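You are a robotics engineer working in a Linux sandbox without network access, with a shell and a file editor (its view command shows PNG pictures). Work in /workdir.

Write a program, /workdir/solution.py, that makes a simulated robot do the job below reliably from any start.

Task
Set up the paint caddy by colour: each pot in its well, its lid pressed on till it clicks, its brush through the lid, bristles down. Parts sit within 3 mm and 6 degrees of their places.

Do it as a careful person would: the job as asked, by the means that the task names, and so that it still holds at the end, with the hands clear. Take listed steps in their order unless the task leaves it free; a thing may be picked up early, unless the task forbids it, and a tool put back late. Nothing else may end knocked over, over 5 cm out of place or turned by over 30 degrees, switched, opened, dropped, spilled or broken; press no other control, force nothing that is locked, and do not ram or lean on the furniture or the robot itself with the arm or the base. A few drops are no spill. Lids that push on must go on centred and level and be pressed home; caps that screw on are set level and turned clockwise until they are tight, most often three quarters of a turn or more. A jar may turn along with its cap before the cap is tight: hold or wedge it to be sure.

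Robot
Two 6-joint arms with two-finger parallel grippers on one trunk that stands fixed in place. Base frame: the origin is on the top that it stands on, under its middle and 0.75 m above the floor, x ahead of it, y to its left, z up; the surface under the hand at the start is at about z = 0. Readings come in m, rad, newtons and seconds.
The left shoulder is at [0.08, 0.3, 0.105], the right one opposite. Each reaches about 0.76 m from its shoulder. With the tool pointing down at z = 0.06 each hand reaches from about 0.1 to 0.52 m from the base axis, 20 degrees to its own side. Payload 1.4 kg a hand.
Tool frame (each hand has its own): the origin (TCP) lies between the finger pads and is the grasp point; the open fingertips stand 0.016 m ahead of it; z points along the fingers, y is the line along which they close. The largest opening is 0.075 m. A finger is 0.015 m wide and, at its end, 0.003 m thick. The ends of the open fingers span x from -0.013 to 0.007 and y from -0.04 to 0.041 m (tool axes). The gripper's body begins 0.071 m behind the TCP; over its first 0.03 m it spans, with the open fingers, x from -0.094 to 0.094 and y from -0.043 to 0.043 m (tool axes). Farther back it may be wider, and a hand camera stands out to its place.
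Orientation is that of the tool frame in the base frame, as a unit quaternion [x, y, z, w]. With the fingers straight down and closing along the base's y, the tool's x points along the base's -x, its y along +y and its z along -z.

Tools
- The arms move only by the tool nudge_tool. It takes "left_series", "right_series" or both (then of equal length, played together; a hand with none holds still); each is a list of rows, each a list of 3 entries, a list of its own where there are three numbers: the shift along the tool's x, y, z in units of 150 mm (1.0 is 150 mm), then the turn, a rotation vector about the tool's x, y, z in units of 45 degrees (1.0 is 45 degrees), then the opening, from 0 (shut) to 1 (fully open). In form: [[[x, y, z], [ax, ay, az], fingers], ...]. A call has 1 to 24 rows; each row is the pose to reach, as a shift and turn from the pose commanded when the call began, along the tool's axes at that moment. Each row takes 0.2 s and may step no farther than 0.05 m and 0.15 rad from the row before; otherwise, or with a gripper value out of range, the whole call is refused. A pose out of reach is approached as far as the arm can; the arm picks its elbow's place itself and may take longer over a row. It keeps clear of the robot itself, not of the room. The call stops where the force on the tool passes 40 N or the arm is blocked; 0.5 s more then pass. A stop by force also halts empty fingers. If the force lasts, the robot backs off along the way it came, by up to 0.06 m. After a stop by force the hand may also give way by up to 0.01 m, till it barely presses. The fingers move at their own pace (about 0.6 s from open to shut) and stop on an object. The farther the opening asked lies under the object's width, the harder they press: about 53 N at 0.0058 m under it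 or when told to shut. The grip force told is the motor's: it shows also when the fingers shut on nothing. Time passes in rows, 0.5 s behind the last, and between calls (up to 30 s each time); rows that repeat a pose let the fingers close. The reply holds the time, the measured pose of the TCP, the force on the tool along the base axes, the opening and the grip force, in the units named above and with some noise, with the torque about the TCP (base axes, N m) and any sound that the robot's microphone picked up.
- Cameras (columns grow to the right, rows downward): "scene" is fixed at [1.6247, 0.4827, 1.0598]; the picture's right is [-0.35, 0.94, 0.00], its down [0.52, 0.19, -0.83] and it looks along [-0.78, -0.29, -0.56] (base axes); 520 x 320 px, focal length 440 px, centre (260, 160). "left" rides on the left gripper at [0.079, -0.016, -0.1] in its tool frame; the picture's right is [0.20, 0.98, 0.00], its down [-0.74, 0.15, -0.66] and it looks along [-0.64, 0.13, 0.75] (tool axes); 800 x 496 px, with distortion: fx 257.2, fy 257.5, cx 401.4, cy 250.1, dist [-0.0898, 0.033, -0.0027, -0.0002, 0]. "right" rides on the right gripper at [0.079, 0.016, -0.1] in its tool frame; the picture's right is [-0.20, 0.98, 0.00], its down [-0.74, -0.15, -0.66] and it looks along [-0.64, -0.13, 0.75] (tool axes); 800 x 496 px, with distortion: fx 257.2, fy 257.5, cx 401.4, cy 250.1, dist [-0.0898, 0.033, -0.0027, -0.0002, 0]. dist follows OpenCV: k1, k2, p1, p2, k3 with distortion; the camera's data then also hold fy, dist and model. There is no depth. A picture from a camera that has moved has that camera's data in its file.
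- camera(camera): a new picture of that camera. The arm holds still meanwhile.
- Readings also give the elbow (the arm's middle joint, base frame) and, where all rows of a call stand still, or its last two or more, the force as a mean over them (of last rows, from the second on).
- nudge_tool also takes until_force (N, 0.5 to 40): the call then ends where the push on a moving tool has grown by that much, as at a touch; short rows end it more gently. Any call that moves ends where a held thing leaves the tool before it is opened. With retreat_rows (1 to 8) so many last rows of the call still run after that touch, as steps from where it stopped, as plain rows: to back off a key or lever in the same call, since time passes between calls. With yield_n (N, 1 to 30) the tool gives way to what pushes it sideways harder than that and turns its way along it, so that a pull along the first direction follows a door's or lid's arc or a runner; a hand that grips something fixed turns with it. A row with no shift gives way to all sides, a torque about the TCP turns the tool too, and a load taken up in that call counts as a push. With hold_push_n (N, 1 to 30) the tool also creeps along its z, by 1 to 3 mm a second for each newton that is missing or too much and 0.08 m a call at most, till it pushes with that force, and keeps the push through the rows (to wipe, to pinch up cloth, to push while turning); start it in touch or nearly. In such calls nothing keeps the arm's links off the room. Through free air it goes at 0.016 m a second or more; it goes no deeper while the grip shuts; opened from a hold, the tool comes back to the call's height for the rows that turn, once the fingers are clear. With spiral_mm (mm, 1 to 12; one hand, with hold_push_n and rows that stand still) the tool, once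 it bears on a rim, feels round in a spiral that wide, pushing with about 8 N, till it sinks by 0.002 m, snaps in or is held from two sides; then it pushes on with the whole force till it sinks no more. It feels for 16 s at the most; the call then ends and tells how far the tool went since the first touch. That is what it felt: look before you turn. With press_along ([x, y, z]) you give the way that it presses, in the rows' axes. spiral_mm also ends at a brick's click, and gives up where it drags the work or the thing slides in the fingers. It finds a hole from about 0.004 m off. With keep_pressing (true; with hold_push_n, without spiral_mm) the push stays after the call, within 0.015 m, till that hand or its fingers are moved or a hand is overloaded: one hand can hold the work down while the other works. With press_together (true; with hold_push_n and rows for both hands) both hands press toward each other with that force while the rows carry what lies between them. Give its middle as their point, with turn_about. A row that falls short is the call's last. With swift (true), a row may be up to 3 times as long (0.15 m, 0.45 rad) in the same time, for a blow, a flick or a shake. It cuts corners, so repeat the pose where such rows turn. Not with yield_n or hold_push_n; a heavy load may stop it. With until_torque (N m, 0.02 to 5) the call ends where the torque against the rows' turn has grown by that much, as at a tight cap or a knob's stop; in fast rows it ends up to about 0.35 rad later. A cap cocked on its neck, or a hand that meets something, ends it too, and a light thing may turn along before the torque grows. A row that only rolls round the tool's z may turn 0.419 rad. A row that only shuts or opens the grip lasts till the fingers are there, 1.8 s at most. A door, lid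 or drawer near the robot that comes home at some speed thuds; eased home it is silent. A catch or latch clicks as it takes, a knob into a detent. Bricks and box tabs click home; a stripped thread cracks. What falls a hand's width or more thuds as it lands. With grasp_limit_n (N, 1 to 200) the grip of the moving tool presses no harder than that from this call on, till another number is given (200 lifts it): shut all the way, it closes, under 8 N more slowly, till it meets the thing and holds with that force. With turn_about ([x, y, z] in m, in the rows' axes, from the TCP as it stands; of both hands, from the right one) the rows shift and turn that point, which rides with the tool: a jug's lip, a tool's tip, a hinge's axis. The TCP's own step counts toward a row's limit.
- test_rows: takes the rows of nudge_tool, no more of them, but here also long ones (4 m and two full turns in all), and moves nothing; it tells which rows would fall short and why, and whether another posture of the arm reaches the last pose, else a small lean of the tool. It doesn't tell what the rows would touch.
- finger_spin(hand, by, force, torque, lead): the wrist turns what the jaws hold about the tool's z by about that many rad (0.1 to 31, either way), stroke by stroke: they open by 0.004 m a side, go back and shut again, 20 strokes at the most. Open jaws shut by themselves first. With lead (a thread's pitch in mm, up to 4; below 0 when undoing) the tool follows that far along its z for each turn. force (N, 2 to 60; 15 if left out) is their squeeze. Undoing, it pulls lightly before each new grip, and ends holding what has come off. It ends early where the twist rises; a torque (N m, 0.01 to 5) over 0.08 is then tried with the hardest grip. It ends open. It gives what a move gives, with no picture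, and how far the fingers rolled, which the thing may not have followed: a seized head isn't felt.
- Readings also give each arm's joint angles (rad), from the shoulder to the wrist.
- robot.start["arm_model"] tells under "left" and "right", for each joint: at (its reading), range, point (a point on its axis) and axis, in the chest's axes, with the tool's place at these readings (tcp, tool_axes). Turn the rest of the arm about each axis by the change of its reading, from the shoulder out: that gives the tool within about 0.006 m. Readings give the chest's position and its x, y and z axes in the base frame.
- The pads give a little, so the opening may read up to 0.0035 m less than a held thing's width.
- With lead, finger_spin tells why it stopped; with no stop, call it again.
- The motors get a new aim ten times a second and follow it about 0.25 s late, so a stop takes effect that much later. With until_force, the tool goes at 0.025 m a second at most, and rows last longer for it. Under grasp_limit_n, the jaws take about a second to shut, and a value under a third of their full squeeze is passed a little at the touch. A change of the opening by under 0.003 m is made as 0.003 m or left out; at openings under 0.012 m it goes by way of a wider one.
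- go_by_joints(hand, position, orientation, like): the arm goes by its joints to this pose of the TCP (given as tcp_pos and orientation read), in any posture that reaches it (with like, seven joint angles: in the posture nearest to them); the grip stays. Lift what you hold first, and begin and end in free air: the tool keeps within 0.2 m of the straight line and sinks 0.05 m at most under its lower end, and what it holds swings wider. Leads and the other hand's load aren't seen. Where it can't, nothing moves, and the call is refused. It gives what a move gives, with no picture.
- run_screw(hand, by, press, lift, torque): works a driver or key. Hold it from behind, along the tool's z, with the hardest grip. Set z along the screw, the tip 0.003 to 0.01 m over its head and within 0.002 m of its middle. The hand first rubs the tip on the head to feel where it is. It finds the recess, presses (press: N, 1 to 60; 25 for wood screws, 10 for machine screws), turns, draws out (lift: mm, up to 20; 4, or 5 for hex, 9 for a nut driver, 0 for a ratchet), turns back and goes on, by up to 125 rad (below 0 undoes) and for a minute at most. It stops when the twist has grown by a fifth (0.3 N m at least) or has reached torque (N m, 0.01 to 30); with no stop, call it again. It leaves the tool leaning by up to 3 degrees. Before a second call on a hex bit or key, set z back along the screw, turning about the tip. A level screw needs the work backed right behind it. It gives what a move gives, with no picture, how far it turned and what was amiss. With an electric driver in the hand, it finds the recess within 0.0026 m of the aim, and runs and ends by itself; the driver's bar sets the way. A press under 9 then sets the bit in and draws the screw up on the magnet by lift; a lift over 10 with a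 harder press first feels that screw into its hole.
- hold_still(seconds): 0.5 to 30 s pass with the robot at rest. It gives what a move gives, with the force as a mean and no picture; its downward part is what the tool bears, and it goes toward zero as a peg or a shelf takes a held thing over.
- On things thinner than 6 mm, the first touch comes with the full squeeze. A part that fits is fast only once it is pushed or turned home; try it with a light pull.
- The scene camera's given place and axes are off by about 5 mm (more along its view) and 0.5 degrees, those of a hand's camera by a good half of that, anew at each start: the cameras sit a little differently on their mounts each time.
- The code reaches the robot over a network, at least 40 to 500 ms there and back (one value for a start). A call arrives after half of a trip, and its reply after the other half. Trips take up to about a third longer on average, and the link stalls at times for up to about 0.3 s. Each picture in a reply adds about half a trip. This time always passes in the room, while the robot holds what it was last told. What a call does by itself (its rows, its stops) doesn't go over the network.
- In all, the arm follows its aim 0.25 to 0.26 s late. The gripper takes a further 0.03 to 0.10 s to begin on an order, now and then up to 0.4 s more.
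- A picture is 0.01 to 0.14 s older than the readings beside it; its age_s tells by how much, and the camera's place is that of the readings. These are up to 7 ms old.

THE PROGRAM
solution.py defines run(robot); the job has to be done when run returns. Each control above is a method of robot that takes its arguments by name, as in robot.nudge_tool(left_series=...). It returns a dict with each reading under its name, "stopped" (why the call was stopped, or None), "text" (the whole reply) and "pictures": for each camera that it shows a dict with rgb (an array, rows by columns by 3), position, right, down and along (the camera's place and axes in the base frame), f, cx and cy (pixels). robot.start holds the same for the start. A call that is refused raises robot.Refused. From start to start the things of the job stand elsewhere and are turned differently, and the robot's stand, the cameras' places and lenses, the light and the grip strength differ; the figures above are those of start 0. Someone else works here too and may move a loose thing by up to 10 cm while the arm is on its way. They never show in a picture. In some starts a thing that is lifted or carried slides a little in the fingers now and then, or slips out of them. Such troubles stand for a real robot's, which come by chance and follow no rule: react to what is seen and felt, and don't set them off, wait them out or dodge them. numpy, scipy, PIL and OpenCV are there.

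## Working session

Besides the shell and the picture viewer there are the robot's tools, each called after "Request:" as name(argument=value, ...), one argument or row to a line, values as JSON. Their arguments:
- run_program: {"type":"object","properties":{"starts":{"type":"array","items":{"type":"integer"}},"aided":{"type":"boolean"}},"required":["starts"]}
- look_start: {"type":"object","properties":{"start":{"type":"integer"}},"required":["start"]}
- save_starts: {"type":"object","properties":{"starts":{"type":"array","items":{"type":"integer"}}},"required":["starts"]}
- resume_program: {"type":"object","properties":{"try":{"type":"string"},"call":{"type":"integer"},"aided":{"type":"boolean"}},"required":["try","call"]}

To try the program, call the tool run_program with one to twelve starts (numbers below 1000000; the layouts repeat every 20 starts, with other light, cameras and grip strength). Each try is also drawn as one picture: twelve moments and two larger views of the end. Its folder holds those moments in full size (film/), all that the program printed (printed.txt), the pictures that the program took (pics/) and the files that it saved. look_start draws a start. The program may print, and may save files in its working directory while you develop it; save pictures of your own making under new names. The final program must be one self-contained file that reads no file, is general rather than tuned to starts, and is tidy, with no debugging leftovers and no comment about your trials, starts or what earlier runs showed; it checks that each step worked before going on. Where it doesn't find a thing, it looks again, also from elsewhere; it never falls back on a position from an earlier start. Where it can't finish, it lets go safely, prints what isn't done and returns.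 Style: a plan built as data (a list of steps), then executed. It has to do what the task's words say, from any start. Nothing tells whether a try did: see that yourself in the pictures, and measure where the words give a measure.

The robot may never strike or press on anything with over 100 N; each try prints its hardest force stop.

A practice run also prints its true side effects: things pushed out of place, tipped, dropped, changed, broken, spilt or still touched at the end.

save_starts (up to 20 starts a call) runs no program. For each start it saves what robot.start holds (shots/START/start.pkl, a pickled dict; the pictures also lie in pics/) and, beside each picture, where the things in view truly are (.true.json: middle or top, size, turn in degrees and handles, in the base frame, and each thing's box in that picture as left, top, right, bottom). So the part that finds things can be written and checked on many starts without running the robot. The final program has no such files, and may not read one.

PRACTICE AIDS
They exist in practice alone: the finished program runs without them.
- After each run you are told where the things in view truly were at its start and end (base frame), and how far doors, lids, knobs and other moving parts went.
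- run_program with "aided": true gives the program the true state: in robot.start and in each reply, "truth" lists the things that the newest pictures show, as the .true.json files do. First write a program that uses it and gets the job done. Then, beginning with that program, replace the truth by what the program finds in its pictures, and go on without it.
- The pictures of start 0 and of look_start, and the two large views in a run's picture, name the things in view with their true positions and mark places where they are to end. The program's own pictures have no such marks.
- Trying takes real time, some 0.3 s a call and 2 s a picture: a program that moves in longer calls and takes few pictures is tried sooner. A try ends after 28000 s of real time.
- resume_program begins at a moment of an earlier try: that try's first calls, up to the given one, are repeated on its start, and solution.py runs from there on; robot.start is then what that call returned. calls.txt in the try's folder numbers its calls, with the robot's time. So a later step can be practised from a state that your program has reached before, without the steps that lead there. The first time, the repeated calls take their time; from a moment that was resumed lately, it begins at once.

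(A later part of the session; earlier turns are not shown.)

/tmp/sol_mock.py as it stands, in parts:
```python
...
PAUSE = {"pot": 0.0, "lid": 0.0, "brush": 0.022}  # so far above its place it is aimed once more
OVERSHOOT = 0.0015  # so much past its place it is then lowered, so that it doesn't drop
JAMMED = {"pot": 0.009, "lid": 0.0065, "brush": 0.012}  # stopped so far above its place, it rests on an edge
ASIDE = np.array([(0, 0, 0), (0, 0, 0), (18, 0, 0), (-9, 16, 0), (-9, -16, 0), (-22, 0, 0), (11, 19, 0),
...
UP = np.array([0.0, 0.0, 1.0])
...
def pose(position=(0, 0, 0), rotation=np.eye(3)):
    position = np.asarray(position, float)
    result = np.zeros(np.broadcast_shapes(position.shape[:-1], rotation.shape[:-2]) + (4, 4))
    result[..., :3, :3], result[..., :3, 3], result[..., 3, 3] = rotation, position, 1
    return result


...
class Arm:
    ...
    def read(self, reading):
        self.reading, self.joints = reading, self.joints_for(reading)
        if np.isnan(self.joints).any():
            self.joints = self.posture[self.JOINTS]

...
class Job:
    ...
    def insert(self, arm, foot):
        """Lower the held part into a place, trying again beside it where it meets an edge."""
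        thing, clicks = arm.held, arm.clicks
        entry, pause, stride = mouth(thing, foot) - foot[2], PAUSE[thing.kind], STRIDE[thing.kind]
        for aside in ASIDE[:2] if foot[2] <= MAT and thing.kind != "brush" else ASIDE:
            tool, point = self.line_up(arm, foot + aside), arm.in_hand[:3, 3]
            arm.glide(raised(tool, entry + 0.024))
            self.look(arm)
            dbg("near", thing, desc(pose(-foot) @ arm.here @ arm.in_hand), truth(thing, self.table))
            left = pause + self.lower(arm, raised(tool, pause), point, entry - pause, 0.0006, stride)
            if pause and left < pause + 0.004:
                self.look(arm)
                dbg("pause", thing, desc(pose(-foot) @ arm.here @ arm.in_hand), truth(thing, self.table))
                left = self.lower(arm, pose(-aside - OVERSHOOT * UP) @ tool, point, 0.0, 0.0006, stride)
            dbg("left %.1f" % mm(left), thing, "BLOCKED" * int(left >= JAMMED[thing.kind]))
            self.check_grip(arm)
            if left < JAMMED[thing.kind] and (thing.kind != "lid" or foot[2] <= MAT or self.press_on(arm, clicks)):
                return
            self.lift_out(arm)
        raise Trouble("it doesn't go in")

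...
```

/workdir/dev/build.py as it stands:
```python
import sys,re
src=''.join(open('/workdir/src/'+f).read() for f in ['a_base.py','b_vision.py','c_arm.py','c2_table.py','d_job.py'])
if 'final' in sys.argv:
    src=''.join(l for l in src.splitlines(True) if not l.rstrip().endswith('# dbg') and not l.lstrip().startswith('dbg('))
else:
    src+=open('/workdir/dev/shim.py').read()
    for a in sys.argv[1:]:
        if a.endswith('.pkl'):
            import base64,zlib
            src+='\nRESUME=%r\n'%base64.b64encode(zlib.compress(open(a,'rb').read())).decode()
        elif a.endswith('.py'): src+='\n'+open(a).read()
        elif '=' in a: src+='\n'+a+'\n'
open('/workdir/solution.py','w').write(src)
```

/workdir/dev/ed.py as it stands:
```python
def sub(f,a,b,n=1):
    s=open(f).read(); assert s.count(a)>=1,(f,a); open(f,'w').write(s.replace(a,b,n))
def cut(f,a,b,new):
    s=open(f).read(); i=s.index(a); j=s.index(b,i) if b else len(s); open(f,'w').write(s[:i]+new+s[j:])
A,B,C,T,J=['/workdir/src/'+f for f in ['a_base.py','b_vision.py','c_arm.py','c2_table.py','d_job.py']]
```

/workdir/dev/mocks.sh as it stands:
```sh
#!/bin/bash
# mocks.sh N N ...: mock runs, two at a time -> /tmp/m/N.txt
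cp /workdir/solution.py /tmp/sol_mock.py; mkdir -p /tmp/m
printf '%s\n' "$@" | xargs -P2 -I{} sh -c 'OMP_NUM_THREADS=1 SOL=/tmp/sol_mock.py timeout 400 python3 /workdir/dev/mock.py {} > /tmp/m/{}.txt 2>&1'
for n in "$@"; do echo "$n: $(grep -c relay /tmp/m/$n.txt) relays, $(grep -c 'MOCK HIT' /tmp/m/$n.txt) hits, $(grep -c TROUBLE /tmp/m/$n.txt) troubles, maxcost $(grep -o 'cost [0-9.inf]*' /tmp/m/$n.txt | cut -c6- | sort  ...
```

```bash
cd /workdir; for d in runs/016_start* runs/015_start*; do echo -n "$d "; grep -o "caddy \[[^]]*\]" $d/dbg.txt | head -1; done; grep "placed" runs/014_start30/printed.txt | cut -c1-160
```

```text
runs/016_start200 caddy [380.5 -26.1  37. ]
runs/016_start201 caddy [389.2 -78.1  37. ]
runs/016_start202 caddy [388.4  28.1  37. ]
runs/016_start203 caddy [ 387.3 -117.    37. ]
runs/016_start204 caddy [387.9  10.5  37. ]
runs/016_start206 caddy [399.6 -76.3  37. ]
runs/016_start207 caddy [389.6 -65.8  37. ]
runs/016_start210 caddy [379.1  15.9  37. ]
runs/016_start213 caddy [ 388.4 -124.7   37. ]
runs/016_start215 caddy [382.9 -79.3  37. ]
runs/016_start217 caddy [388.8 -59.7  37. ]
runs/016_start218 caddy [245.3 126.6  37. ]
runs/015_start100 caddy [380.  -24.8  37. ]
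runs/015_start103 caddy [ 386.2 -118.9   37. ]
runs/015_start105 caddy [ 390.5 -172.5   37. ]
runs/015_start108 caddy [398.7 -68.4  37. ]
runs/015_start109 caddy [390.6 -73.7  37. ]
runs/015_start110 caddy [379.   17.5  37. ]
runs/015_start111 caddy [382.6 -73.6  37. ]
runs/015_start112 caddy [393.7 -26.7  37. ]
runs/015_start113 caddy [ 388.  -124.5   37. ]
runs/015_start114 caddy [386.1 -71.1  37. ]
runs/015_start116 caddy [376.1 -77.4  37. ]
runs/015_start119 caddy [392.7 -74.6  37. ]
[90 p29 210s] placed green pot True home False TRUE mid [319. 185.  37.] tilt 0 mine-true [-6.5 -4.6 -0.3]
[118 p33 259s] placed green pot True home False TRUE mid [ 316. -309.   37.] tilt 0 mine-true [-15.3  -6.7  -0.1]
[144 p37 292s] placed green pot False home False 
[195 p49 393s] placed yellow pot False home False TRUE mid [433. -62.  45.] tilt 0 mine-true [-10.1  -7.7   0. ]
[225 p54 443s] placed orange pot True home True TRUE mid [434.  24.  45.] tilt 0 mine-true [-10.1  -5.6  -0.2]
[256 p58 484s] placed red pot False home False TRUE mid [ 333. -147.   45.] tilt 31 mine-true [  1.1 -11.6   8. ]
[300 p68 578s] placed purple pot True home True TRUE mid [345. -63.  45.] tilt 0 mine-true [-10.2  -4.5   0.3]
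[327 p72 615s] placed blue pot True home True TRUE mid [345.  25.  45.] tilt 0 mine-true [-9.2 -3.9 -0. ]
[358 p76 663s] placed yellow lid True home True TRUE mid [435. -62.  69.] tilt 0 mine-true [-11.9  -6.2   0.2]
[388 p80 707s] placed orange lid False home False TRUE mid [435.  26.  69.] tilt 0 mine-true [-10.3  -3.4   0.5]
[461 p95 843s] placed purple lid True home True TRUE mid [435. -62.  69.] tilt 0 mine-true [-100.3   -4.4    0. ]
[490 p99 892s] placed blue lid True home True TRUE mid [435.  26.  69.] tilt 0 mine-true [-98.1  -4.7   0.1]
[522 p104 931s] placed yellow brush True home True TRUE mid [434. -64.  96.] tilt 0 mine-true [-10.8  -5.4  -0.4]
[557 p109 973s] placed orange brush True home False TRUE mid [431.  22.  96.] tilt 7 mine-true [-7.8 -6.  -0.7]
[595 p114 1013s] placed orange brush True home True TRUE mid [434.  25.  96.] tilt 0 mine-true [-8.3 -5.7 -0.4]
[629 p119 1051s] placed purple brush True home True TRUE mid [346. -64.  96.] tilt 0 mine-true [-11.   -3.6  -0.4]
[665 p124 1093s] placed blue brush True home True TRUE mid [346.  26.  96.] tilt 0 mine-true [-9.  -4.3 -0.5]
```

```bash
cd /workdir; cat > /tmp/e.py <<'E'
exec(open('/workdir/dev/ed.py').read())
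sub(A,"OVERSHOOT = 0.0015  # so much past its place it is then lowered, so that it doesn't drop\n","")
sub(J,"pose(-aside - OVERSHOOT * UP) @ tool","pose(-aside) @ tool")
E
python3 /tmp/e.py; python3 dev/build.py; export OMP_NUM_THREADS=1; cat dev/t_verify.py | head -30; time bash dev/mocks.sh 1 3 2>&1 | tail
```

```text
exec(open('/workdir/dev/lib.py').read())
for run in sys.argv[1:]:
    N=count(run)
    for n in range(N-8,N+1):
        job,arm,eye,last,tr=load(run,n)
        if arm.held or sum(job.table.home(t) for t in job.table.parts.values())<17: continue
        job,arm,v=state(run,n,True); T=job.table
        out=[]
        for c in COLOURS:
            t=T.parts['brush',c]; fit=T.settle(v,t,pose(T.seat(t)))[1]
            out.append('%s %.2f/%.2f'%(c[0],fit.support,fit.coverage))
        print(run,n,v.anchored,*out,sep='  ')
1: 0 relays, 0 hits, 0 troubles, maxcost 11.9 MOCK END t=622 pics=92 bad: 0 []
3: 0 relays, 0 hits, 0 troubles, maxcost inf MOCK END t=616 pics=88 bad: 1 ['blue brush [-258.4 -206.1  -12. ] ax[0. 0.]']
real	1m34.682s
user	2m54.361s
sys	0m3.697s
```

```bash
cd /workdir; grep -n "choose\|caddy\|Not done\|find" /tmp/m/3.txt | cut -c1-170; grep "choose .* brush" runs/016_start203/dbg.txt runs/015_start103/dbg.txt | cut -c1-190
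```

```text
32:[33 p12 69s] caddy [ 389.9 -101.1   37. ] ax[0. 0.] ['red', 'orange', 'yellow', 'green', 'blue', 'purple'] [array([ 0.2, -0.2,  0.7, -0.7, -0.1, -0.1,  1. , -1.1, -0.3
52:[33 p12 69s] choose green pot [458.7  78.6   9.1] ax[-0. -0.] right cost 11.6 tilt 35.0 yaw 53.0  [ 433.9 -189.2   17. ]
87:[60 p16 107s] choose blue pot [500.4 152.    9.3] ax[-0. -0.] left cost 12.0 tilt 35.0 yaw -30.0  [ 433.9 -101.2   17. ]
121:[85 p20 137s] choose purple pot [283.7  80.3   9.4] ax[0. 0.] left cost 8.3 tilt 25.0 yaw -30.0  [433.9 -13.2  17. ]
154:[109 p24 164s] choose red pot [235.9 161.8   9.3] ax[-0.  0.] right cost 9.6 tilt 25.0 yaw 68.0  [ 345.9 -189.1   17. ]
189:[136 p28 203s] choose orange pot [360.2  65.1   9.5] ax[-0. -0.] right cost 8.3 tilt 20.0 yaw 75.0  [ 345.9 -101.1   17. ]
222:[160 p32 229s] choose yellow pot [382.7 147.1   9.4] ax[ 0. -0.] left cost 8.8 tilt 20.0 yaw -22.0  [345.9 -13.1  17. ]
256:[185 p36 260s] choose green lid [ 396.  -477.5    9.3] ax[-0.  0.] right cost 9.3 tilt 15.0 yaw -30.0  [ 434.4 -189.1   60.7]
294:[213 p40 296s] choose blue lid [ 459.8 -330.     9.4] ax[-0.  0.] right cost 8.1 tilt 20.0 yaw -7.0  [ 434.3 -101.5   60.7]
331:[240 p44 326s] choose purple lid [ 371.8 -330.1    9.2] ax[0. 0.] right cost 8.6 tilt 20.0 yaw -7.0  [434.3 -13.3  60.7]
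369:[267 p48 358s] choose red lid [ 497.1 -418.4   10.1] ax[-0.  0.] right cost 8.1 tilt 25.0 yaw -15.0  [ 346.3 -188.9   60.7]
406:[294 p52 391s] choose orange lid [ 257.9 -450.8    9.4] ax[0. 0.] right cost 7.6 tilt 15.0 yaw -38.0  [ 346.1 -100.9   60.7]
443:[321 p56 424s] choose yellow lid [ 284.7 -330.2    9.2] ax[-0.  0.] right cost 8.1 tilt 15.0 yaw -30.0  [346.3 -13.3  60.7]
480:[348 p60 459s] choose green brush [ 247.8 -200.     8.8] ax[-0.1 -0.1] right cost 5.0 tilt 35.0 yaw 38.0  [ 433.9 -189.2   21. ]
520:[378 p65 489s] choose blue brush [ 175.6 -307.2    9. ] ax[-0.  0.] left cost inf tilt 5.0 yaw -180.0  [ 433.9 -101.2   21. ]
521:[378 p65 489s] choose purple brush [ 249.8 -101.6    8.9] ax[-0.1  0.1] right cost 6.7 tilt 35.0 yaw 82.0  [433.9 -13.2  21. ]
560:[407 p70 520s] choose red brush [249.6 -50.9   8.8] ax[-0.1 -0. ] right cost 4.7 tilt 30.0 yaw 53.0  [ 345.9 -189.1   21. ]
600:[437 p75 549s] choose orange brush [ 249.6 -152.2    8.8] ax[-0.1  0.1] right cost 4.7 tilt 30.0 yaw 38.0  [ 345.9 -101.1   21. ]
640:[467 p80 578s] choose yellow brush [251.2  -0.    8.9] ax[-0.1 -0. ] right cost 5.0 tilt 35.0 yaw 60.0  [345.9 -13.1  21. ]
687:[499 p86 609s] choose blue brush [ 175.6 -307.2    9. ] ax[-0.  0.] left cost inf tilt 5.0 yaw -180.0  [ 433.9 -101.2   21. ]
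695:[501 p87 610s] choose blue brush [ 175.6 -307.2    9. ] ax[-0.  0.] left cost inf tilt 5.0 yaw -180.0  [ 433.9 -101.2   21. ]
704:Not done: blue brush.
runs/016_start203/dbg.txt:[426 p70 714s] choose yellow brush [ 247.5 -145.6    9.1] ax[ 0. -0.] right cost 5.6 tilt 30.0 yaw 75.0  [ 432.3 -204.2   21. ]
runs/016_start203/dbg.txt:[460 p75 759s] choose orange brush [246.  -43.5   9.1] ax[0.1 0. ] right cost 5.4 tilt 30.0 yaw 75.0  [ 431.4 -116.4   21. ]
runs/016_start203/dbg.txt:[492 p80 802s] choose red brush [ 247.4 -194.5    8.9] ax[-0. -0.] right cost 6.6 tilt 35.0 yaw 7.0  [430.2 -28.3  21. ]
runs/016_start203/dbg.txt:[525 p85 844s] choose purple brush [247.  -94.4   9.1] ax[0.1 0. ] right cost 4.7 tilt 30.0 yaw 45.0  [ 344.9 -205.6   21. ]
runs/016_start203/dbg.txt:[557 p90 884s] choose purple brush [ 347.9 -205.9   21. ] ax[-3.8  0.1] right cost 4.7 tilt 30.0 yaw 15.0  [ 344.9 -205.6   21. ]
runs/016_start203/dbg.txt:[598 p95 931s] choose purple brush [ 343.5 -205.3   21. ] ax[ 1.7 -0.9] right cost 4.7 tilt 30.0 yaw 15.0  [ 344.9 -205.6   21. ]
runs/016_start203/dbg.txt:[638 p100 976s] choose blue brush [244.3   7.2   9. ] ax[-0. -0.] right cost 4.8 tilt 30.0 yaw 60.0  [ 343.5 -117.3   21. ]
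runs/016_start203/dbg.txt:[670 p105 1017s] choose blue brush [ 345.4 -117.8   21. ] ax[-2.7  1.1] right cost 4.8 tilt 30.0 yaw 38.0  [ 343.5 -117.3   21. ]
runs/016_start203/dbg.txt:[708 p110 1061s] choose green brush [ 247.4 -244.4    9. ] ax[ 0. -0.] right cost 5.0 tilt 30.0 yaw 15.0  [342.8 -29.4  21. ]
runs/016_start203/dbg.txt:[743 p115 1106s] choose green brush [342.3 -30.8  21. ] ax[1.4 0.8] right cost 5.1 tilt 35.0 yaw 38.0  [342.8 -29.4  21. ]
runs/015_start103/dbg.txt:[421 p68 737s] choose yellow brush [ 246.5 -145.4    9. ] ax[-0. -0.] right cost 5.4 tilt 30.0 yaw 75.0  [ 430.9 -206.2   21. ]
runs/015_start103/dbg.txt:[457 p73 788s] choose orange brush [244.7 -45.4   9.1] ax[0.1 0. ] right cost 5.4 tilt 30.0 yaw 75.0  [ 430.3 -118.3   21. ]
runs/015_start103/dbg.txt:[489 p78 836s] choose red brush [ 244.7 -195.3    8.9] ax[-0.1 -0. ] right cost 5.9 tilt 35.0 yaw 7.0  [429.4 -30.3  21. ]
runs/015_start103/dbg.txt:[520 p83 880s] choose purple brush [245.6 -96.    9.1] ax[0.1 0. ] right cost 4.7 tilt 30.0 yaw 45.0  [ 343.3 -207.    21. ]
runs/015_start103/dbg.txt:[553 p88 925s] choose blue brush [243.9   5.8   9. ] ax[-0. -0.] right cost 4.8 tilt 30.0 yaw 60.0  [ 342.  -118.9   21. ]
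runs/015_start103/dbg.txt:[586 p93 971s] choose green brush [ 247.5 -249.3    9. ] ax[-0. -0.] right cost 4.9 tilt 30.0 yaw 15.0  [340.9 -30.9  21. ]
```

Request:
run_program(
  starts=[301,305,308,309,311,312,314,316,319,310,318,303],
  aided=false,
)

```text
start 301: the program ran to its end; ended at 873 s after 660 calls; force stops 0; side effects: none; picture: runs/017_start301/film.png
truly, at the start (base frame, m): non-spill pot middle [0.373, 0.215, 0.037], turned 0.0 degrees; stubby brush middle [0.25, -0.15, 0.084], turned 0.0 degrees; non-spill pot middle [0.285, 0.13, 0.037], turned 0.0 degrees; stubby brush middle [0.25, 0.0, 0.084], turned 0.0 degrees; non-spill pot middle [0.46, 0.225, 0.037], turned -23.0 degrees; stubby brush middle [0.25, -0.1, 0.084], turned 0.0 degrees; non-spill pot middle [0.351, 0.125, 0.037], turned 94.0 degrees; stubby brush middle [0.25, -0.2, 0.084], turned 0.0 degrees; non-spill pot middle [0.494, 0.12, 0.037], turned -132.0 degrees; stubby brush middle [0.25, 0.05, 0.084], turned 0.0 degrees; non-spill pot middle [0.294, 0.237, 0.037], turned 161.0 degrees; stubby brush middle [0.25, -0.05, 0.084], turned 0.0 degrees; funnel lid middle [0.36, -0.259, 0.017], turned 2.0 degrees; funnel lid middle [0.512, -0.436, 0.016], turned -91.0 degrees; funnel lid middle [0.253, -0.439, 0.017], turned -28.0 degrees; funnel lid middle [0.461, -0.28, 0.017], turned 0.0 degrees
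truly, at the end (base frame, m): non-spill pot middle [0.435, 0.014, 0.045], turned -23.0 degrees; stubby brush middle [0.435, 0.015, 0.096], turned 27.0 degrees; non-spill pot middle [0.433, -0.075, 0.045], turned -4.0 degrees; stubby brush middle [0.432, -0.076, 0.096], turned -50.0 degrees; non-spill pot middle [0.434, -0.163, 0.045], turned -45.0 degrees; stubby brush middle [0.435, -0.164, 0.096], turned -67.0 degrees; non-spill pot middle [0.346, 0.014, 0.045], turned 69.0 degrees; stubby brush middle [0.346, 0.014, 0.096], turned 25.0 degrees; non-spill pot middle [0.345, -0.075, 0.045], turned -177.0 degrees; stubby brush middle [0.345, -0.077, 0.096], turned -24.0 degrees; non-spill pot middle [0.346, -0.163, 0.045], turned 103.0 degrees; stubby brush middle [0.345, -0.163, 0.096], turned -29.0 degrees; funnel lid middle [0.435, 0.014, 0.069], turned -7.0 degrees; funnel lid middle [0.433, -0.075, 0.069], turned -60.0 degrees; funnel lid middle [0.434, -0.163, 0.069], turned 33.0 degrees; funnel lid middle [0.346, 0.014, 0.069], turned 61.0 degrees
The caddy is set up.
real 1853 cpu 109 sim 873

start 305: the program ran to its end; ended at 854 s after 654 calls; force stops 0; side effects: none; picture: runs/017_start305/film.png
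truly, at the start (base frame, m): non-spill pot middle [0.301, 0.126, 0.037], turned -22.0 degrees; stubby brush middle [0.249, -0.251, 0.084], turned -14.0 degrees; non-spill pot middle [0.186, -0.021, 0.037], turned 37.0 degrees; stubby brush middle [0.249, -0.101, 0.084], turned 0.0 degrees; non-spill pot middle [0.46, 0.115, 0.037], turned 0.0 degrees; stubby brush middle [0.249, -0.201, 0.084], turned 0.0 degrees; non-spill pot middle [0.343, 0.003, 0.037], turned 80.0 degrees; stubby brush middle [0.249, -0.3, 0.084], turned -2.0 degrees; non-spill pot middle [0.46, 0.03, 0.037], turned 0.0 degrees; stubby brush middle [0.249, -0.051, 0.084], turned 0.0 degrees; non-spill pot middle [0.216, 0.163, 0.037], turned -148.0 degrees; stubby brush middle [0.249, -0.15, 0.084], turned 0.0 degrees; funnel lid middle [0.385, -0.367, 0.017], turned 177.0 degrees; funnel lid middle [0.495, -0.504, 0.017], turned -27.0 degrees; funnel lid middle [0.239, -0.515, 0.017], turned 80.0 degrees; funnel lid middle [0.46, -0.38, 0.017], turned 0.0 degrees
truly, at the end (base frame, m): non-spill pot middle [0.434, -0.087, 0.045], turned -51.0 degrees; stubby brush middle [0.434, -0.087, 0.096], turned 10.0 degrees; non-spill pot middle [0.433, -0.176, 0.045], turned -52.0 degrees; stubby brush middle [0.433, -0.176, 0.096], turned -61.0 degrees; non-spill pot middle [0.433, -0.263, 0.045], turned -58.0 degrees; stubby brush middle [0.432, -0.264, 0.096], turned -2.0 degrees; non-spill pot middle [0.347, -0.087, 0.045], turned 67.0 degrees; stubby brush middle [0.347, -0.087, 0.096], turned 38.0 degrees; non-spill pot middle [0.345, -0.175, 0.045], turned -30.0 degrees; stubby brush middle [0.345, -0.176, 0.096], turned -29.0 degrees; non-spill pot middle [0.346, -0.263, 0.045],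 turned 160.0 degrees; stubby brush middle [0.345, -0.263, 0.096], turned -30.0 degrees; funnel lid middle [0.434, -0.087, 0.069], turned -122.0 degrees; funnel lid middle [0.433, -0.176, 0.069], turned 18.0 degrees; funnel lid middle [0.433, -0.263, 0.069], turned 151.0 degrees; funnel lid middle [0.347, -0.087, 0.069], turned 77.0 degrees
The caddy is set up.
real 1792 cpu 110 sim 854

start 308: the program ran to its end; ended at 1004 s after 892 calls; force stops 0; side effects: none; picture: runs/017_start308/film.png
truly, at the start (base frame, m): non-spill pot middle [0.373, 0.215, 0.037], turned 0.0 degrees; stubby brush middle [0.25, -0.15, 0.084], turned 0.0 degrees; non-spill pot middle [0.185, 0.181, 0.037], turned -54.0 degrees; stubby brush middle [0.25, 0.0, 0.084], turned 0.0 degrees; non-spill pot middle [0.431, 0.288, 0.037], turned 115.0 degrees; stubby brush middle [0.25, -0.1, 0.084], turned 0.0 degrees; non-spill pot middle [0.373, 0.13, 0.037], turned 0.0 degrees; stubby brush middle [0.25, -0.2, 0.084], turned 0.0 degrees; non-spill pot middle [0.461, 0.13, 0.037], turned 0.0 degrees; stubby brush middle [0.25, 0.05, 0.084], turned 0.0 degrees; non-spill pot middle [0.269, 0.235, 0.037], turned -33.0 degrees; stubby brush middle [0.25, -0.05, 0.084], turned 0.0 degrees; funnel lid middle [0.373, -0.28, 0.017], turned 0.0 degrees; funnel lid middle [0.441, -0.4, 0.017], turned 59.0 degrees; funnel lid middle [0.224, -0.4, 0.017], turned 167.0 degrees; funnel lid middle [0.495, -0.271, 0.017], turned 127.0 degrees
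truly, at the end (base frame, m): non-spill pot middle [0.435, 0.013, 0.045], turned -8.0 degrees; stubby brush middle [0.436, 0.014, 0.096], turned 26.0 degrees; non-spill pot middle [0.435, -0.075, 0.045], turned -99.0 degrees; stubby brush middle [0.434, -0.076, 0.096], turned -52.0 degrees; non-spill pot middle [0.435, -0.163, 0.045], turned 92.0 degrees; stubby brush middle [0.436, -0.164, 0.096], turned -60.0 degrees; non-spill pot middle [0.347, 0.014, 0.045], turned -19.0 degrees; stubby brush middle [0.348, 0.014, 0.096], turned 25.0 degrees; non-spill pot middle [0.346, -0.075, 0.045], turned -44.0 degrees; stubby brush middle [0.346, -0.076, 0.096], turned -23.0 degrees; non-spill pot middle [0.346, -0.164, 0.045], turned -101.0 degrees; stubby brush middle [0.347, -0.164, 0.096], turned -29.0 degrees; funnel lid middle [0.435, 0.013, 0.069], turned 38.0 degrees; funnel lid middle [0.435, -0.075, 0.069], turned 97.0 degrees; funnel lid middle [0.435, -0.163, 0.069], turned -117.0 degrees; funnel lid middle [0.347, 0.014, 0.069], turned -163.0 degrees
The caddy is set up.
real 2242 cpu 137 sim 1004

start 309: the program ran to its end; ended at 927 s after 688 calls; force stops 0; side effects: none; picture: runs/017_start309/film.png
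truly, at the start (base frame, m): non-spill pot middle [0.378, 0.262, 0.037], turned -95.0 degrees; stubby brush middle [0.25, -0.15, 0.084], turned 0.0 degrees; non-spill pot middle [0.212, 0.129, 0.037], turned 117.0 degrees; stubby brush middle [0.25, 0.0, 0.084], turned 0.0 degrees; non-spill pot middle [0.463, 0.312, 0.037], turned -58.0 degrees; stubby brush middle [0.25, -0.1, 0.084], turned 0.0 degrees; non-spill pot middle [0.357, 0.104, 0.037], turned 104.0 degrees; stubby brush middle [0.25, -0.2, 0.084], turned 0.0 degrees; non-spill pot middle [0.451, 0.108, 0.037], turned -150.0 degrees; stubby brush middle [0.25, 0.05, 0.084], turned 0.0 degrees; non-spill pot middle [0.236, 0.225, 0.037], turned -143.0 degrees; stubby brush middle [0.25, -0.05, 0.084], turned 0.0 degrees; funnel lid middle [0.373, -0.28, 0.017], turned 0.0 degrees; funnel lid middle [0.461, -0.365, 0.017], turned 0.0 degrees; funnel lid middle [0.185, -0.367, 0.017], turned 111.0 degrees; funnel lid middle [0.461, -0.28, 0.017], turned 0.0 degrees
truly, at the end (base frame, m): non-spill pot middle [0.435, 0.014, 0.045], turned -133.0 degrees; stubby brush middle [0.435, 0.015, 0.096], turned 28.0 degrees; non-spill pot middle [0.434, -0.075, 0.045], turned 72.0 degrees; stubby brush middle [0.434, -0.076, 0.096], turned -49.0 degrees; non-spill pot middle [0.435, -0.164, 0.045], turned -114.0 degrees; stubby brush middle [0.435, -0.165, 0.096], turned -60.0 degrees; non-spill pot middle [0.346, 0.014, 0.045], turned 105.0 degrees; stubby brush middle [0.347, 0.014, 0.096], turned 25.0 degrees; non-spill pot middle [0.345, -0.075, 0.045], turned -174.0 degrees; stubby brush middle [0.345, -0.075, 0.096], turned -23.0 degrees; non-spill pot middle [0.345, -0.162, 0.045], turned 142.0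 degrees; stubby brush middle [0.346, -0.163, 0.096], turned -27.0 degrees; funnel lid middle [0.435, 0.014, 0.069], turned 29.0 degrees; funnel lid middle [0.435, -0.164, 0.069], turned -178.0 degrees; funnel lid middle [0.346, 0.014, 0.069], turned 60.0 degrees; funnel lid middle [0.345, -0.075, 0.069], turned 124.0 degrees
The caddy is set up.
real 1985 cpu 120 sim 926

start 311: the program ran to its end; ended at 1194 s after 931 calls; force stops 0; side effects: none; picture: runs/017_start311/film.png
truly, at the start (base frame, m): non-spill pot middle [0.417, 0.194, 0.037], turned -177.0 degrees; stubby brush middle [0.25, -0.15, 0.084], turned 0.0 degrees; non-spill pot middle [0.285, 0.13, 0.037], turned 0.0 degrees; stubby brush middle [0.25, 0.0, 0.084], turned 0.0 degrees; non-spill pot middle [0.516, 0.281, 0.035], turned -178.0 degrees; stubby brush middle [0.25, -0.1, 0.084], turned 0.0 degrees; non-spill pot middle [0.373, 0.13, 0.037], turned 0.0 degrees; stubby brush middle [0.25, -0.2, 0.084], turned 0.0 degrees; non-spill pot middle [0.461, 0.13, 0.037], turned 0.0 degrees; stubby brush middle [0.25, 0.05, 0.084], turned 0.0 degrees; non-spill pot middle [0.241, 0.218, 0.037], turned -176.0 degrees; stubby brush middle [0.25, -0.05, 0.084], turned 0.0 degrees; funnel lid middle [0.373, -0.28, 0.017], turned 0.0 degrees; funnel lid middle [0.473, -0.384, 0.017], turned 68.0 degrees; funnel lid middle [0.196, -0.343, 0.017], turned -35.0 degrees; funnel lid middle [0.461, -0.28, 0.017], turned 0.0 degrees
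truly, at the end (base frame, m): non-spill pot middle [0.436, 0.014, 0.045], turned 157.0 degrees; stubby brush middle [0.437, 0.013, 0.096], turned -13.0 degrees; non-spill pot middle [0.434, -0.075, 0.045], turned -16.0 degrees; stubby brush middle [0.433, -0.075, 0.096], turned -50.0 degrees; non-spill pot middle [0.435, -0.163, 0.045], turned 125.0 degrees; stubby brush middle [0.435, -0.164, 0.096], turned -60.0 degrees; non-spill pot middle [0.346, 0.014, 0.045], turned -15.0 degrees; stubby brush middle [0.346, 0.014, 0.096], turned 24.0 degrees; non-spill pot middle [0.345, -0.075, 0.045], turned -38.0 degrees; stubby brush middle [0.346, -0.076, 0.096], turned -23.0 degrees; non-spill pot middle [0.346, -0.163, 0.045], turned 111.0 degrees; stubby brush middle [0.346, -0.163, 0.096], turned -29.0 degrees; funnel lid middle [0.436, 0.014, 0.069], turned -3.0 degrees; funnel lid middle [0.434, -0.075, 0.069], turned 105.0 degrees; funnel lid middle [0.435, -0.163, 0.069], turned 40.0 degrees; funnel lid middle [0.346, 0.014, 0.069], turned 61.0 degrees
The caddy is set up.
real 2793 cpu 134 sim 1193

start 312: the program ran to its end; ended at 775 s after 609 calls; force stops 0; side effects: none; picture: runs/017_start312/film.png
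truly, at the start (base frame, m): non-spill pot middle [0.391, 0.265, 0.037], turned -161.0 degrees; stubby brush middle [0.25, -0.1, 0.084], turned 0.0 degrees; non-spill pot middle [0.207, 0.163, 0.037], turned -51.0 degrees; stubby brush middle [0.25, 0.05, 0.084], turned 0.0 degrees; non-spill pot middle [0.461, 0.265, 0.037], turned 0.0 degrees; stubby brush middle [0.25, -0.05, 0.084], turned 0.0 degrees; non-spill pot middle [0.373, 0.18, 0.037], turned 0.0 degrees; stubby brush middle [0.25, -0.15, 0.084], turned 0.0 degrees; non-spill pot middle [0.461, 0.18, 0.037], turned 0.0 degrees; stubby brush middle [0.25, 0.1, 0.084], turned 0.0 degrees; non-spill pot middle [0.233, 0.252, 0.037], turned 102.0 degrees; stubby brush middle [0.25, 0.0, 0.084], turned 0.0 degrees; funnel lid middle [0.387, -0.207, 0.017], turned 1.0 degrees; funnel lid middle [0.418, -0.41, 0.017], turned -24.0 degrees; funnel lid middle [0.256, -0.388, 0.017], turned 1.0 degrees; funnel lid middle [0.461, -0.23, 0.017], turned 0.0 degrees
truly, at the end (base frame, m): non-spill pot middle [0.434, 0.064, 0.045], turned 147.0 degrees; stubby brush middle [0.435, 0.065, 0.096], turned 28.0 degrees; non-spill pot middle [0.433, -0.026, 0.045], turned -10.0 degrees; stubby brush middle [0.434, -0.027, 0.096], turned -45.0 degrees; non-spill pot middle [0.435, -0.113, 0.045], turned -31.0 degrees; stubby brush middle [0.434, -0.113, 0.096], turned -57.0 degrees; non-spill pot middle [0.345, 0.064, 0.045], turned -38.0 degrees; stubby brush middle [0.345, 0.063, 0.096], turned 13.0 degrees; non-spill pot middle [0.346, -0.026, 0.045], turned -54.0 degrees; stubby brush middle [0.347, -0.026, 0.096], turned -15.0 degrees; non-spill pot middle [0.345, -0.113, 0.045], turned 13.0 degrees; stubby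 brush middle [0.345, -0.114, 0.096], turned -21.0 degrees; funnel lid middle [0.434, 0.064, 0.069], turned -8.0 degrees; funnel lid middle [0.433, -0.026, 0.069], turned 23.0 degrees; funnel lid middle [0.435, -0.113, 0.069], turned 45.0 degrees; funnel lid middle [0.345, 0.064, 0.069], turned 60.0 degrees
The caddy is set up.
real 1690 cpu 107 sim 775

start 314: the program ran to its end; ended at 1007 s after 664 calls; force stops 0; side effects: none; picture: runs/017_start314/film.png
truly, at the start (base frame, m): non-spill pot middle [0.373, 0.215, 0.037], turned 0.0 degrees; stubby brush middle [0.25, -0.15, 0.084], turned 0.0 degrees; non-spill pot middle [0.209, 0.175, 0.037], turned 63.0 degrees; stubby brush middle [0.25, 0.0, 0.084], turned 0.0 degrees; non-spill pot middle [0.407, 0.306, 0.037], turned -171.0 degrees; stubby brush middle [0.25, -0.1, 0.084], turned 0.0 degrees; non-spill pot middle [0.373, 0.13, 0.037], turned 0.0 degrees; stubby brush middle [0.25, -0.2, 0.084], turned 0.0 degrees; non-spill pot middle [0.461, 0.13, 0.037], turned 0.0 degrees; stubby brush middle [0.25, 0.05, 0.084], turned 0.0 degrees; non-spill pot middle [0.298, 0.192, 0.037], turned 146.0 degrees; stubby brush middle [0.25, -0.05, 0.084], turned 0.0 degrees; funnel lid middle [0.373, -0.28, 0.017], turned 0.0 degrees; funnel lid middle [0.469, -0.388, 0.017], turned -8.0 degrees; funnel lid middle [0.247, -0.438, 0.017], turned -82.0 degrees; funnel lid middle [0.461, -0.28, 0.017], turned 0.0 degrees
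truly, at the end (base frame, m): non-spill pot middle [0.434, 0.012, 0.045], turned -22.0 degrees; stubby brush middle [0.433, 0.012, 0.096], turned 28.0 degrees; non-spill pot middle [0.434, -0.076, 0.045], turned 26.0 degrees; stubby brush middle [0.434, -0.076, 0.096], turned -51.0 degrees; non-spill pot middle [0.433, -0.164, 0.045], turned 142.0 degrees; stubby brush middle [0.435, -0.164, 0.096], turned -52.0 degrees; non-spill pot middle [0.347, 0.014, 0.045], turned -25.0 degrees; stubby brush middle [0.348, 0.014, 0.096], turned 16.0 degrees; non-spill pot middle [0.345, -0.076, 0.045], turned -47.0 degrees; stubby brush middle [0.345, -0.076, 0.096], turned -23.0 degrees; non-spill pot middle [0.345, -0.164, 0.045], turned 93.0 degrees; stubby brush middle [0.345, -0.164, 0.096], turned -28.0 degrees; funnel lid middle [0.434, 0.012, 0.069], turned 37.0 degrees; funnel lid middle [0.434, -0.076, 0.069], turned 30.0 degrees; funnel lid middle [0.433, -0.164, 0.069], turned -30.0 degrees; funnel lid middle [0.347, 0.014, 0.069], turned 58.0 degrees
The caddy is set up.
real 2075 cpu 111 sim 1006

start 316: the program ran to its end; ended at 1229 s after 981 calls; force stops 0; side effects: none; picture: runs/017_start316/film.png
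truly, at the start (base frame, m): non-spill pot middle [0.427, 0.303, 0.037], turned 36.0 degrees; stubby brush middle [0.25, -0.15, 0.084], turned 0.0 degrees; non-spill pot middle [0.298, 0.131, 0.037], turned 45.0 degrees; stubby brush middle [0.25, 0.0, 0.084], turned 0.0 degrees; non-spill pot middle [0.461, 0.215, 0.037], turned 0.0 degrees; stubby brush middle [0.25, -0.1, 0.084], turned 0.0 degrees; non-spill pot middle [0.373, 0.13, 0.037], turned 0.0 degrees; stubby brush middle [0.25, -0.2, 0.084], turned 0.0 degrees; non-spill pot middle [0.461, 0.13, 0.037], turned 0.0 degrees; stubby brush middle [0.25, 0.05, 0.084], turned 0.0 degrees; non-spill pot middle [0.227, 0.269, 0.037], turned -35.0 degrees; stubby brush middle [0.25, -0.05, 0.084], turned 0.0 degrees; funnel lid middle [0.373, -0.28, 0.017], turned 0.0 degrees; funnel lid middle [0.455, -0.34, 0.017], turned 95.0 degrees; funnel lid middle [0.189, -0.359, 0.017], turned 106.0 degrees; funnel lid middle [0.471, -0.255, 0.017], turned -91.0 degrees
truly, at the end (base frame, m): non-spill pot middle [0.436, 0.013, 0.045], turned -2.0 degrees; stubby brush middle [0.433, 0.012, 0.096], turned -65.0 degrees; non-spill pot middle [0.434, -0.075, 0.045], turned 38.0 degrees; stubby brush middle [0.433, -0.077, 0.096], turned -53.0 degrees; non-spill pot middle [0.434, -0.164, 0.045], turned -7.0 degrees; stubby brush middle [0.435, -0.165, 0.096], turned -53.0 degrees; non-spill pot middle [0.347, 0.014, 0.045], turned -24.0 degrees; stubby brush middle [0.348, 0.013, 0.096], turned 15.0 degrees; non-spill pot middle [0.346, -0.075, 0.045], turned -45.0 degrees; stubby brush middle [0.346, -0.076, 0.096], turned -22.0 degrees; non-spill pot middle [0.346, -0.163, 0.045], turned -132.0 degrees; stubby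 brush middle [0.346, -0.164, 0.096], turned -21.0 degrees; funnel lid middle [0.436, 0.013, 0.069], turned 13.0 degrees; funnel lid middle [0.434, -0.075, 0.069], turned 117.0 degrees; funnel lid middle [0.434, -0.164, 0.069], turned -156.0 degrees; funnel lid middle [0.347, 0.014, 0.069], turned -91.0 degrees
The caddy is set up.
real 2839 cpu 158 sim 1229

start 319: the program ran to its end; ended at 800 s after 583 calls; force stops 0; side effects: none; picture: runs/017_start319/film.png
truly, at the start (base frame, m): non-spill pot middle [0.42, 0.304, 0.037], turned -95.0 degrees; stubby brush middle [0.25, -0.15, 0.084], turned 0.0 degrees; non-spill pot middle [0.214, 0.211, 0.037], turned -161.0 degrees; stubby brush middle [0.25, 0.0, 0.084], turned 0.0 degrees; non-spill pot middle [0.456, 0.235, 0.037], turned -175.0 degrees; stubby brush middle [0.25, -0.1, 0.084], turned 0.0 degrees; non-spill pot middle [0.373, 0.13, 0.037], turned 0.0 degrees; stubby brush middle [0.25, -0.2, 0.084], turned 0.0 degrees; non-spill pot middle [0.461, 0.13, 0.037], turned 0.0 degrees; stubby brush middle [0.25, 0.05, 0.084], turned 0.0 degrees; non-spill pot middle [0.341, 0.314, 0.037], turned -87.0 degrees; stubby brush middle [0.25, -0.05, 0.084], turned 0.0 degrees; funnel lid middle [0.373, -0.28, 0.017], turned 0.0 degrees; funnel lid middle [0.461, -0.365, 0.017], turned 0.0 degrees; funnel lid middle [0.23, -0.367, 0.017], turned 18.0 degrees; funnel lid middle [0.461, -0.28, 0.017], turned 0.0 degrees
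truly, at the end (base frame, m): non-spill pot middle [0.435, 0.014, 0.045], turned -131.0 degrees; stubby brush middle [0.436, 0.014, 0.096], turned 32.0 degrees; non-spill pot middle [0.433, -0.076, 0.045], turned -139.0 degrees; stubby brush middle [0.432, -0.076, 0.096], turned -51.0 degrees; non-spill pot middle [0.434, -0.164, 0.045], turned -159.0 degrees; stubby brush middle [0.434, -0.164, 0.096], turned -60.0 degrees; non-spill pot middle [0.347, 0.014, 0.045], turned -23.0 degrees; stubby brush middle [0.348, 0.013, 0.096], turned 23.0 degrees; non-spill pot middle [0.346, -0.075, 0.045], turned -47.0 degrees; stubby brush middle [0.346, -0.076, 0.096], turned -23.0 degrees; non-spill pot middle [0.346, -0.163, 0.045], turned -171.0 degrees; stubby brush middle [0.346, -0.163, 0.096], turned -30.0 degrees; funnel lid middle [0.435, 0.014, 0.069], turned 7.0 degrees; funnel lid middle [0.433, -0.076, 0.069], turned 60.0 degrees; funnel lid middle [0.434, -0.164, 0.069], turned 71.0 degrees; funnel lid middle [0.347, 0.014, 0.069], turned 60.0 degrees
The caddy is set up.
real 1664 cpu 101 sim 800

start 310: the program ran to its end; ended at 794 s after 572 calls; force stops 0; side effects: none; picture: runs/017_start310/film.png
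truly, at the start (base frame, m): non-spill pot middle [0.373, 0.315, 0.037], turned 0.0 degrees; stubby brush middle [0.25, -0.05, 0.084], turned 0.0 degrees; non-spill pot middle [0.209, 0.287, 0.037], turned -4.0 degrees; stubby brush middle [0.25, 0.1, 0.084], turned 0.0 degrees; non-spill pot middle [0.446, 0.333, 0.037], turned 147.0 degrees; stubby brush middle [0.25, 0.0, 0.084], turned 0.0 degrees; non-spill pot middle [0.373, 0.23, 0.037], turned 0.0 degrees; stubby brush middle [0.25, -0.1, 0.084], turned 0.0 degrees; non-spill pot middle [0.461, 0.23, 0.037], turned 0.0 degrees; stubby brush middle [0.25, 0.15, 0.084], turned 0.0 degrees; non-spill pot middle [0.285, 0.315, 0.037], turned 0.0 degrees; stubby brush middle [0.25, 0.05, 0.084], turned 0.0 degrees; funnel lid middle [0.373, -0.18, 0.017], turned 0.0 degrees; funnel lid middle [0.495, -0.29, 0.017], turned -107.0 degrees; funnel lid middle [0.224, -0.325, 0.017], turned 166.0 degrees; funnel lid middle [0.461, -0.18, 0.017], turned 0.0 degrees
truly, at the end (base frame, m): non-spill pot middle [0.434, 0.114, 0.045], turned -61.0 degrees; stubby brush middle [0.433, 0.114, 0.096], turned 30.0 degrees; non-spill pot middle [0.434, 0.024, 0.045], turned -71.0 degrees; stubby brush middle [0.433, 0.024, 0.096], turned -38.0 degrees; non-spill pot middle [0.433, -0.063, 0.045], turned 94.0 degrees; stubby brush middle [0.434, -0.063, 0.096], turned -51.0 degrees; non-spill pot middle [0.346, 0.114, 0.045], turned -38.0 degrees; stubby brush middle [0.345, 0.114, 0.096], turned 32.0 degrees; non-spill pot middle [0.346, 0.026, 0.045], turned -59.0 degrees; stubby brush middle [0.346, 0.026, 0.096], turned -8.0 degrees; non-spill pot middle [0.347, -0.063, 0.045], turned -74.0 degrees; stubby brush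 middle [0.347, -0.064, 0.096], turned -1.0 degrees; funnel lid middle [0.434, 0.114, 0.069], turned 8.0 degrees; funnel lid middle [0.434, 0.024, 0.069], turned -75.0 degrees; funnel lid middle [0.433, -0.063, 0.069], turned -110.0 degrees; funnel lid middle [0.346, 0.114, 0.069], turned 53.0 degrees
The caddy is set up.
real 1723 cpu 110 sim 793

start 318: the program ran to its end; ended at 786 s after 599 calls; force stops 0; side effects: none; picture: runs/017_start318/film.png
truly, at the start (base frame, m): non-spill pot middle [0.242, -0.188, 0.037], turned -62.0 degrees; stubby brush middle [0.4, 0.2, 0.084], turned -180.0 degrees; non-spill pot middle [0.371, -0.06, 0.037], turned 30.0 degrees; stubby brush middle [0.4, 0.05, 0.084], turned 180.0 degrees; non-spill pot middle [0.125, -0.157, 0.033], turned -134.0 degrees; stubby brush middle [0.4, 0.15, 0.084], turned 180.0 degrees; non-spill pot middle [0.277, -0.08, 0.037], turned -180.0 degrees; stubby brush middle [0.4, 0.25, 0.084], turned 180.0 degrees; non-spill pot middle [0.189, -0.08, 0.037], turned -180.0 degrees; stubby brush middle [0.4, 0.0, 0.084], turned -180.0 degrees; non-spill pot middle [0.316, -0.174, 0.037], turned 179.0 degrees; stubby brush middle [0.4, 0.1, 0.084], turned -180.0 degrees; funnel lid middle [0.277, 0.33, 0.017], turned -180.0 degrees; funnel lid middle [0.189, 0.415, 0.017], turned -180.0 degrees; funnel lid middle [0.347, 0.353, 0.017], turned 89.0 degrees; funnel lid middle [0.189, 0.33, 0.017], turned -180.0 degrees
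truly, at the end (base frame, m): non-spill pot middle [0.217, 0.036, 0.045], turned -32.0 degrees; stubby brush middle [0.218, 0.036, 0.096], turned 150.0 degrees; non-spill pot middle [0.218, 0.125, 0.045], turned 52.0 degrees; stubby brush middle [0.219, 0.126, 0.096], turned 149.0 degrees; non-spill pot middle [0.218, 0.213, 0.045], turned 158.0 degrees; stubby brush middle [0.219, 0.213, 0.096], turned 171.0 degrees; non-spill pot middle [0.304, 0.036, 0.045], turned -172.0 degrees; stubby brush middle [0.305, 0.036, 0.096], turned 174.0 degrees; non-spill pot middle [0.306, 0.125, 0.045], turned -150.0 degrees; stubby brush middle [0.306, 0.125, 0.096], turned -142.0 degrees; non-spill pot middle [0.306, 0.213, 0.045], turned -174.0 degrees; stubby brush middle [0.307, 0.213, 0.096], turned -126.0 degrees; funnel lid middle [0.217, 0.036, 0.069], turned 120.0 degrees; funnel lid middle [0.218, 0.125, 0.069], turned 74.0 degrees; funnel lid middle [0.218, 0.213, 0.069], turned 66.0 degrees; funnel lid middle [0.304, 0.036, 0.069], turned 60.0 degrees
The caddy is set up.
real 1784 cpu 111 sim 786

start 303: the program ran to its end; ended at 912 s after 755 calls; force stops 0; side effects: none; picture: runs/017_start303/film.png
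truly, at the start (base frame, m): non-spill pot middle [0.383, 0.148, 0.037], turned 85.0 degrees; stubby brush middle [0.247, -0.201, 0.084], turned 3.0 degrees; non-spill pot middle [0.284, 0.08, 0.037], turned 0.0 degrees; stubby brush middle [0.248, -0.051, 0.084], turned 5.0 degrees; non-spill pot middle [0.501, 0.153, 0.037], turned 119.0 degrees; stubby brush middle [0.248, -0.151, 0.084], turned 3.0 degrees; non-spill pot middle [0.361, 0.065, 0.037], turned 106.0 degrees; stubby brush middle [0.247, -0.251, 0.084], turned -13.0 degrees; non-spill pot middle [0.459, 0.079, 0.037], turned 0.0 degrees; stubby brush middle [0.249, -0.001, 0.084], turned 3.0 degrees; non-spill pot middle [0.236, 0.162, 0.037], turned 153.0 degrees; stubby brush middle [0.248, -0.101, 0.084], turned 2.0 degrees; funnel lid middle [0.372, -0.33, 0.017], turned 0.0 degrees; funnel lid middle [0.499, -0.419, 0.017], turned 160.0 degrees; funnel lid middle [0.258, -0.451, 0.017], turned 73.0 degrees; funnel lid middle [0.46, -0.33, 0.017], turned 0.0 degrees
truly, at the end (base frame, m): non-spill pot middle [0.435, -0.037, 0.045], turned 93.0 degrees; stubby brush middle [0.436, -0.036, 0.096], turned 33.0 degrees; non-spill pot middle [0.433, -0.125, 0.045], turned -15.0 degrees; stubby brush middle [0.433, -0.126, 0.096], turned -49.0 degrees; non-spill pot middle [0.434, -0.214, 0.045], turned 26.0 degrees; stubby brush middle [0.433, -0.215, 0.096], turned -58.0 degrees; non-spill pot middle [0.346, -0.036, 0.045], turned 114.0 degrees; stubby brush middle [0.347, -0.037, 0.096], turned 17.0 degrees; non-spill pot middle [0.345, -0.126, 0.045], turned -38.0 degrees; stubby brush middle [0.345, -0.125, 0.096], turned -27.0 degrees; non-spill pot middle [0.346, -0.213, 0.045],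 turned 101.0 degrees; stubby brush middle [0.346, -0.213, 0.096], turned -27.0 degrees; funnel lid middle [0.435, -0.037, 0.069], turned 45.0 degrees; funnel lid middle [0.433, -0.125, 0.069], turned -170.0 degrees; funnel lid middle [0.434, -0.214, 0.069], turned 121.0 degrees; funnel lid middle [0.346, -0.036, 0.069], turned 69.0 degrees
The caddy is set up.
real 2040 cpu 128 sim 912
```

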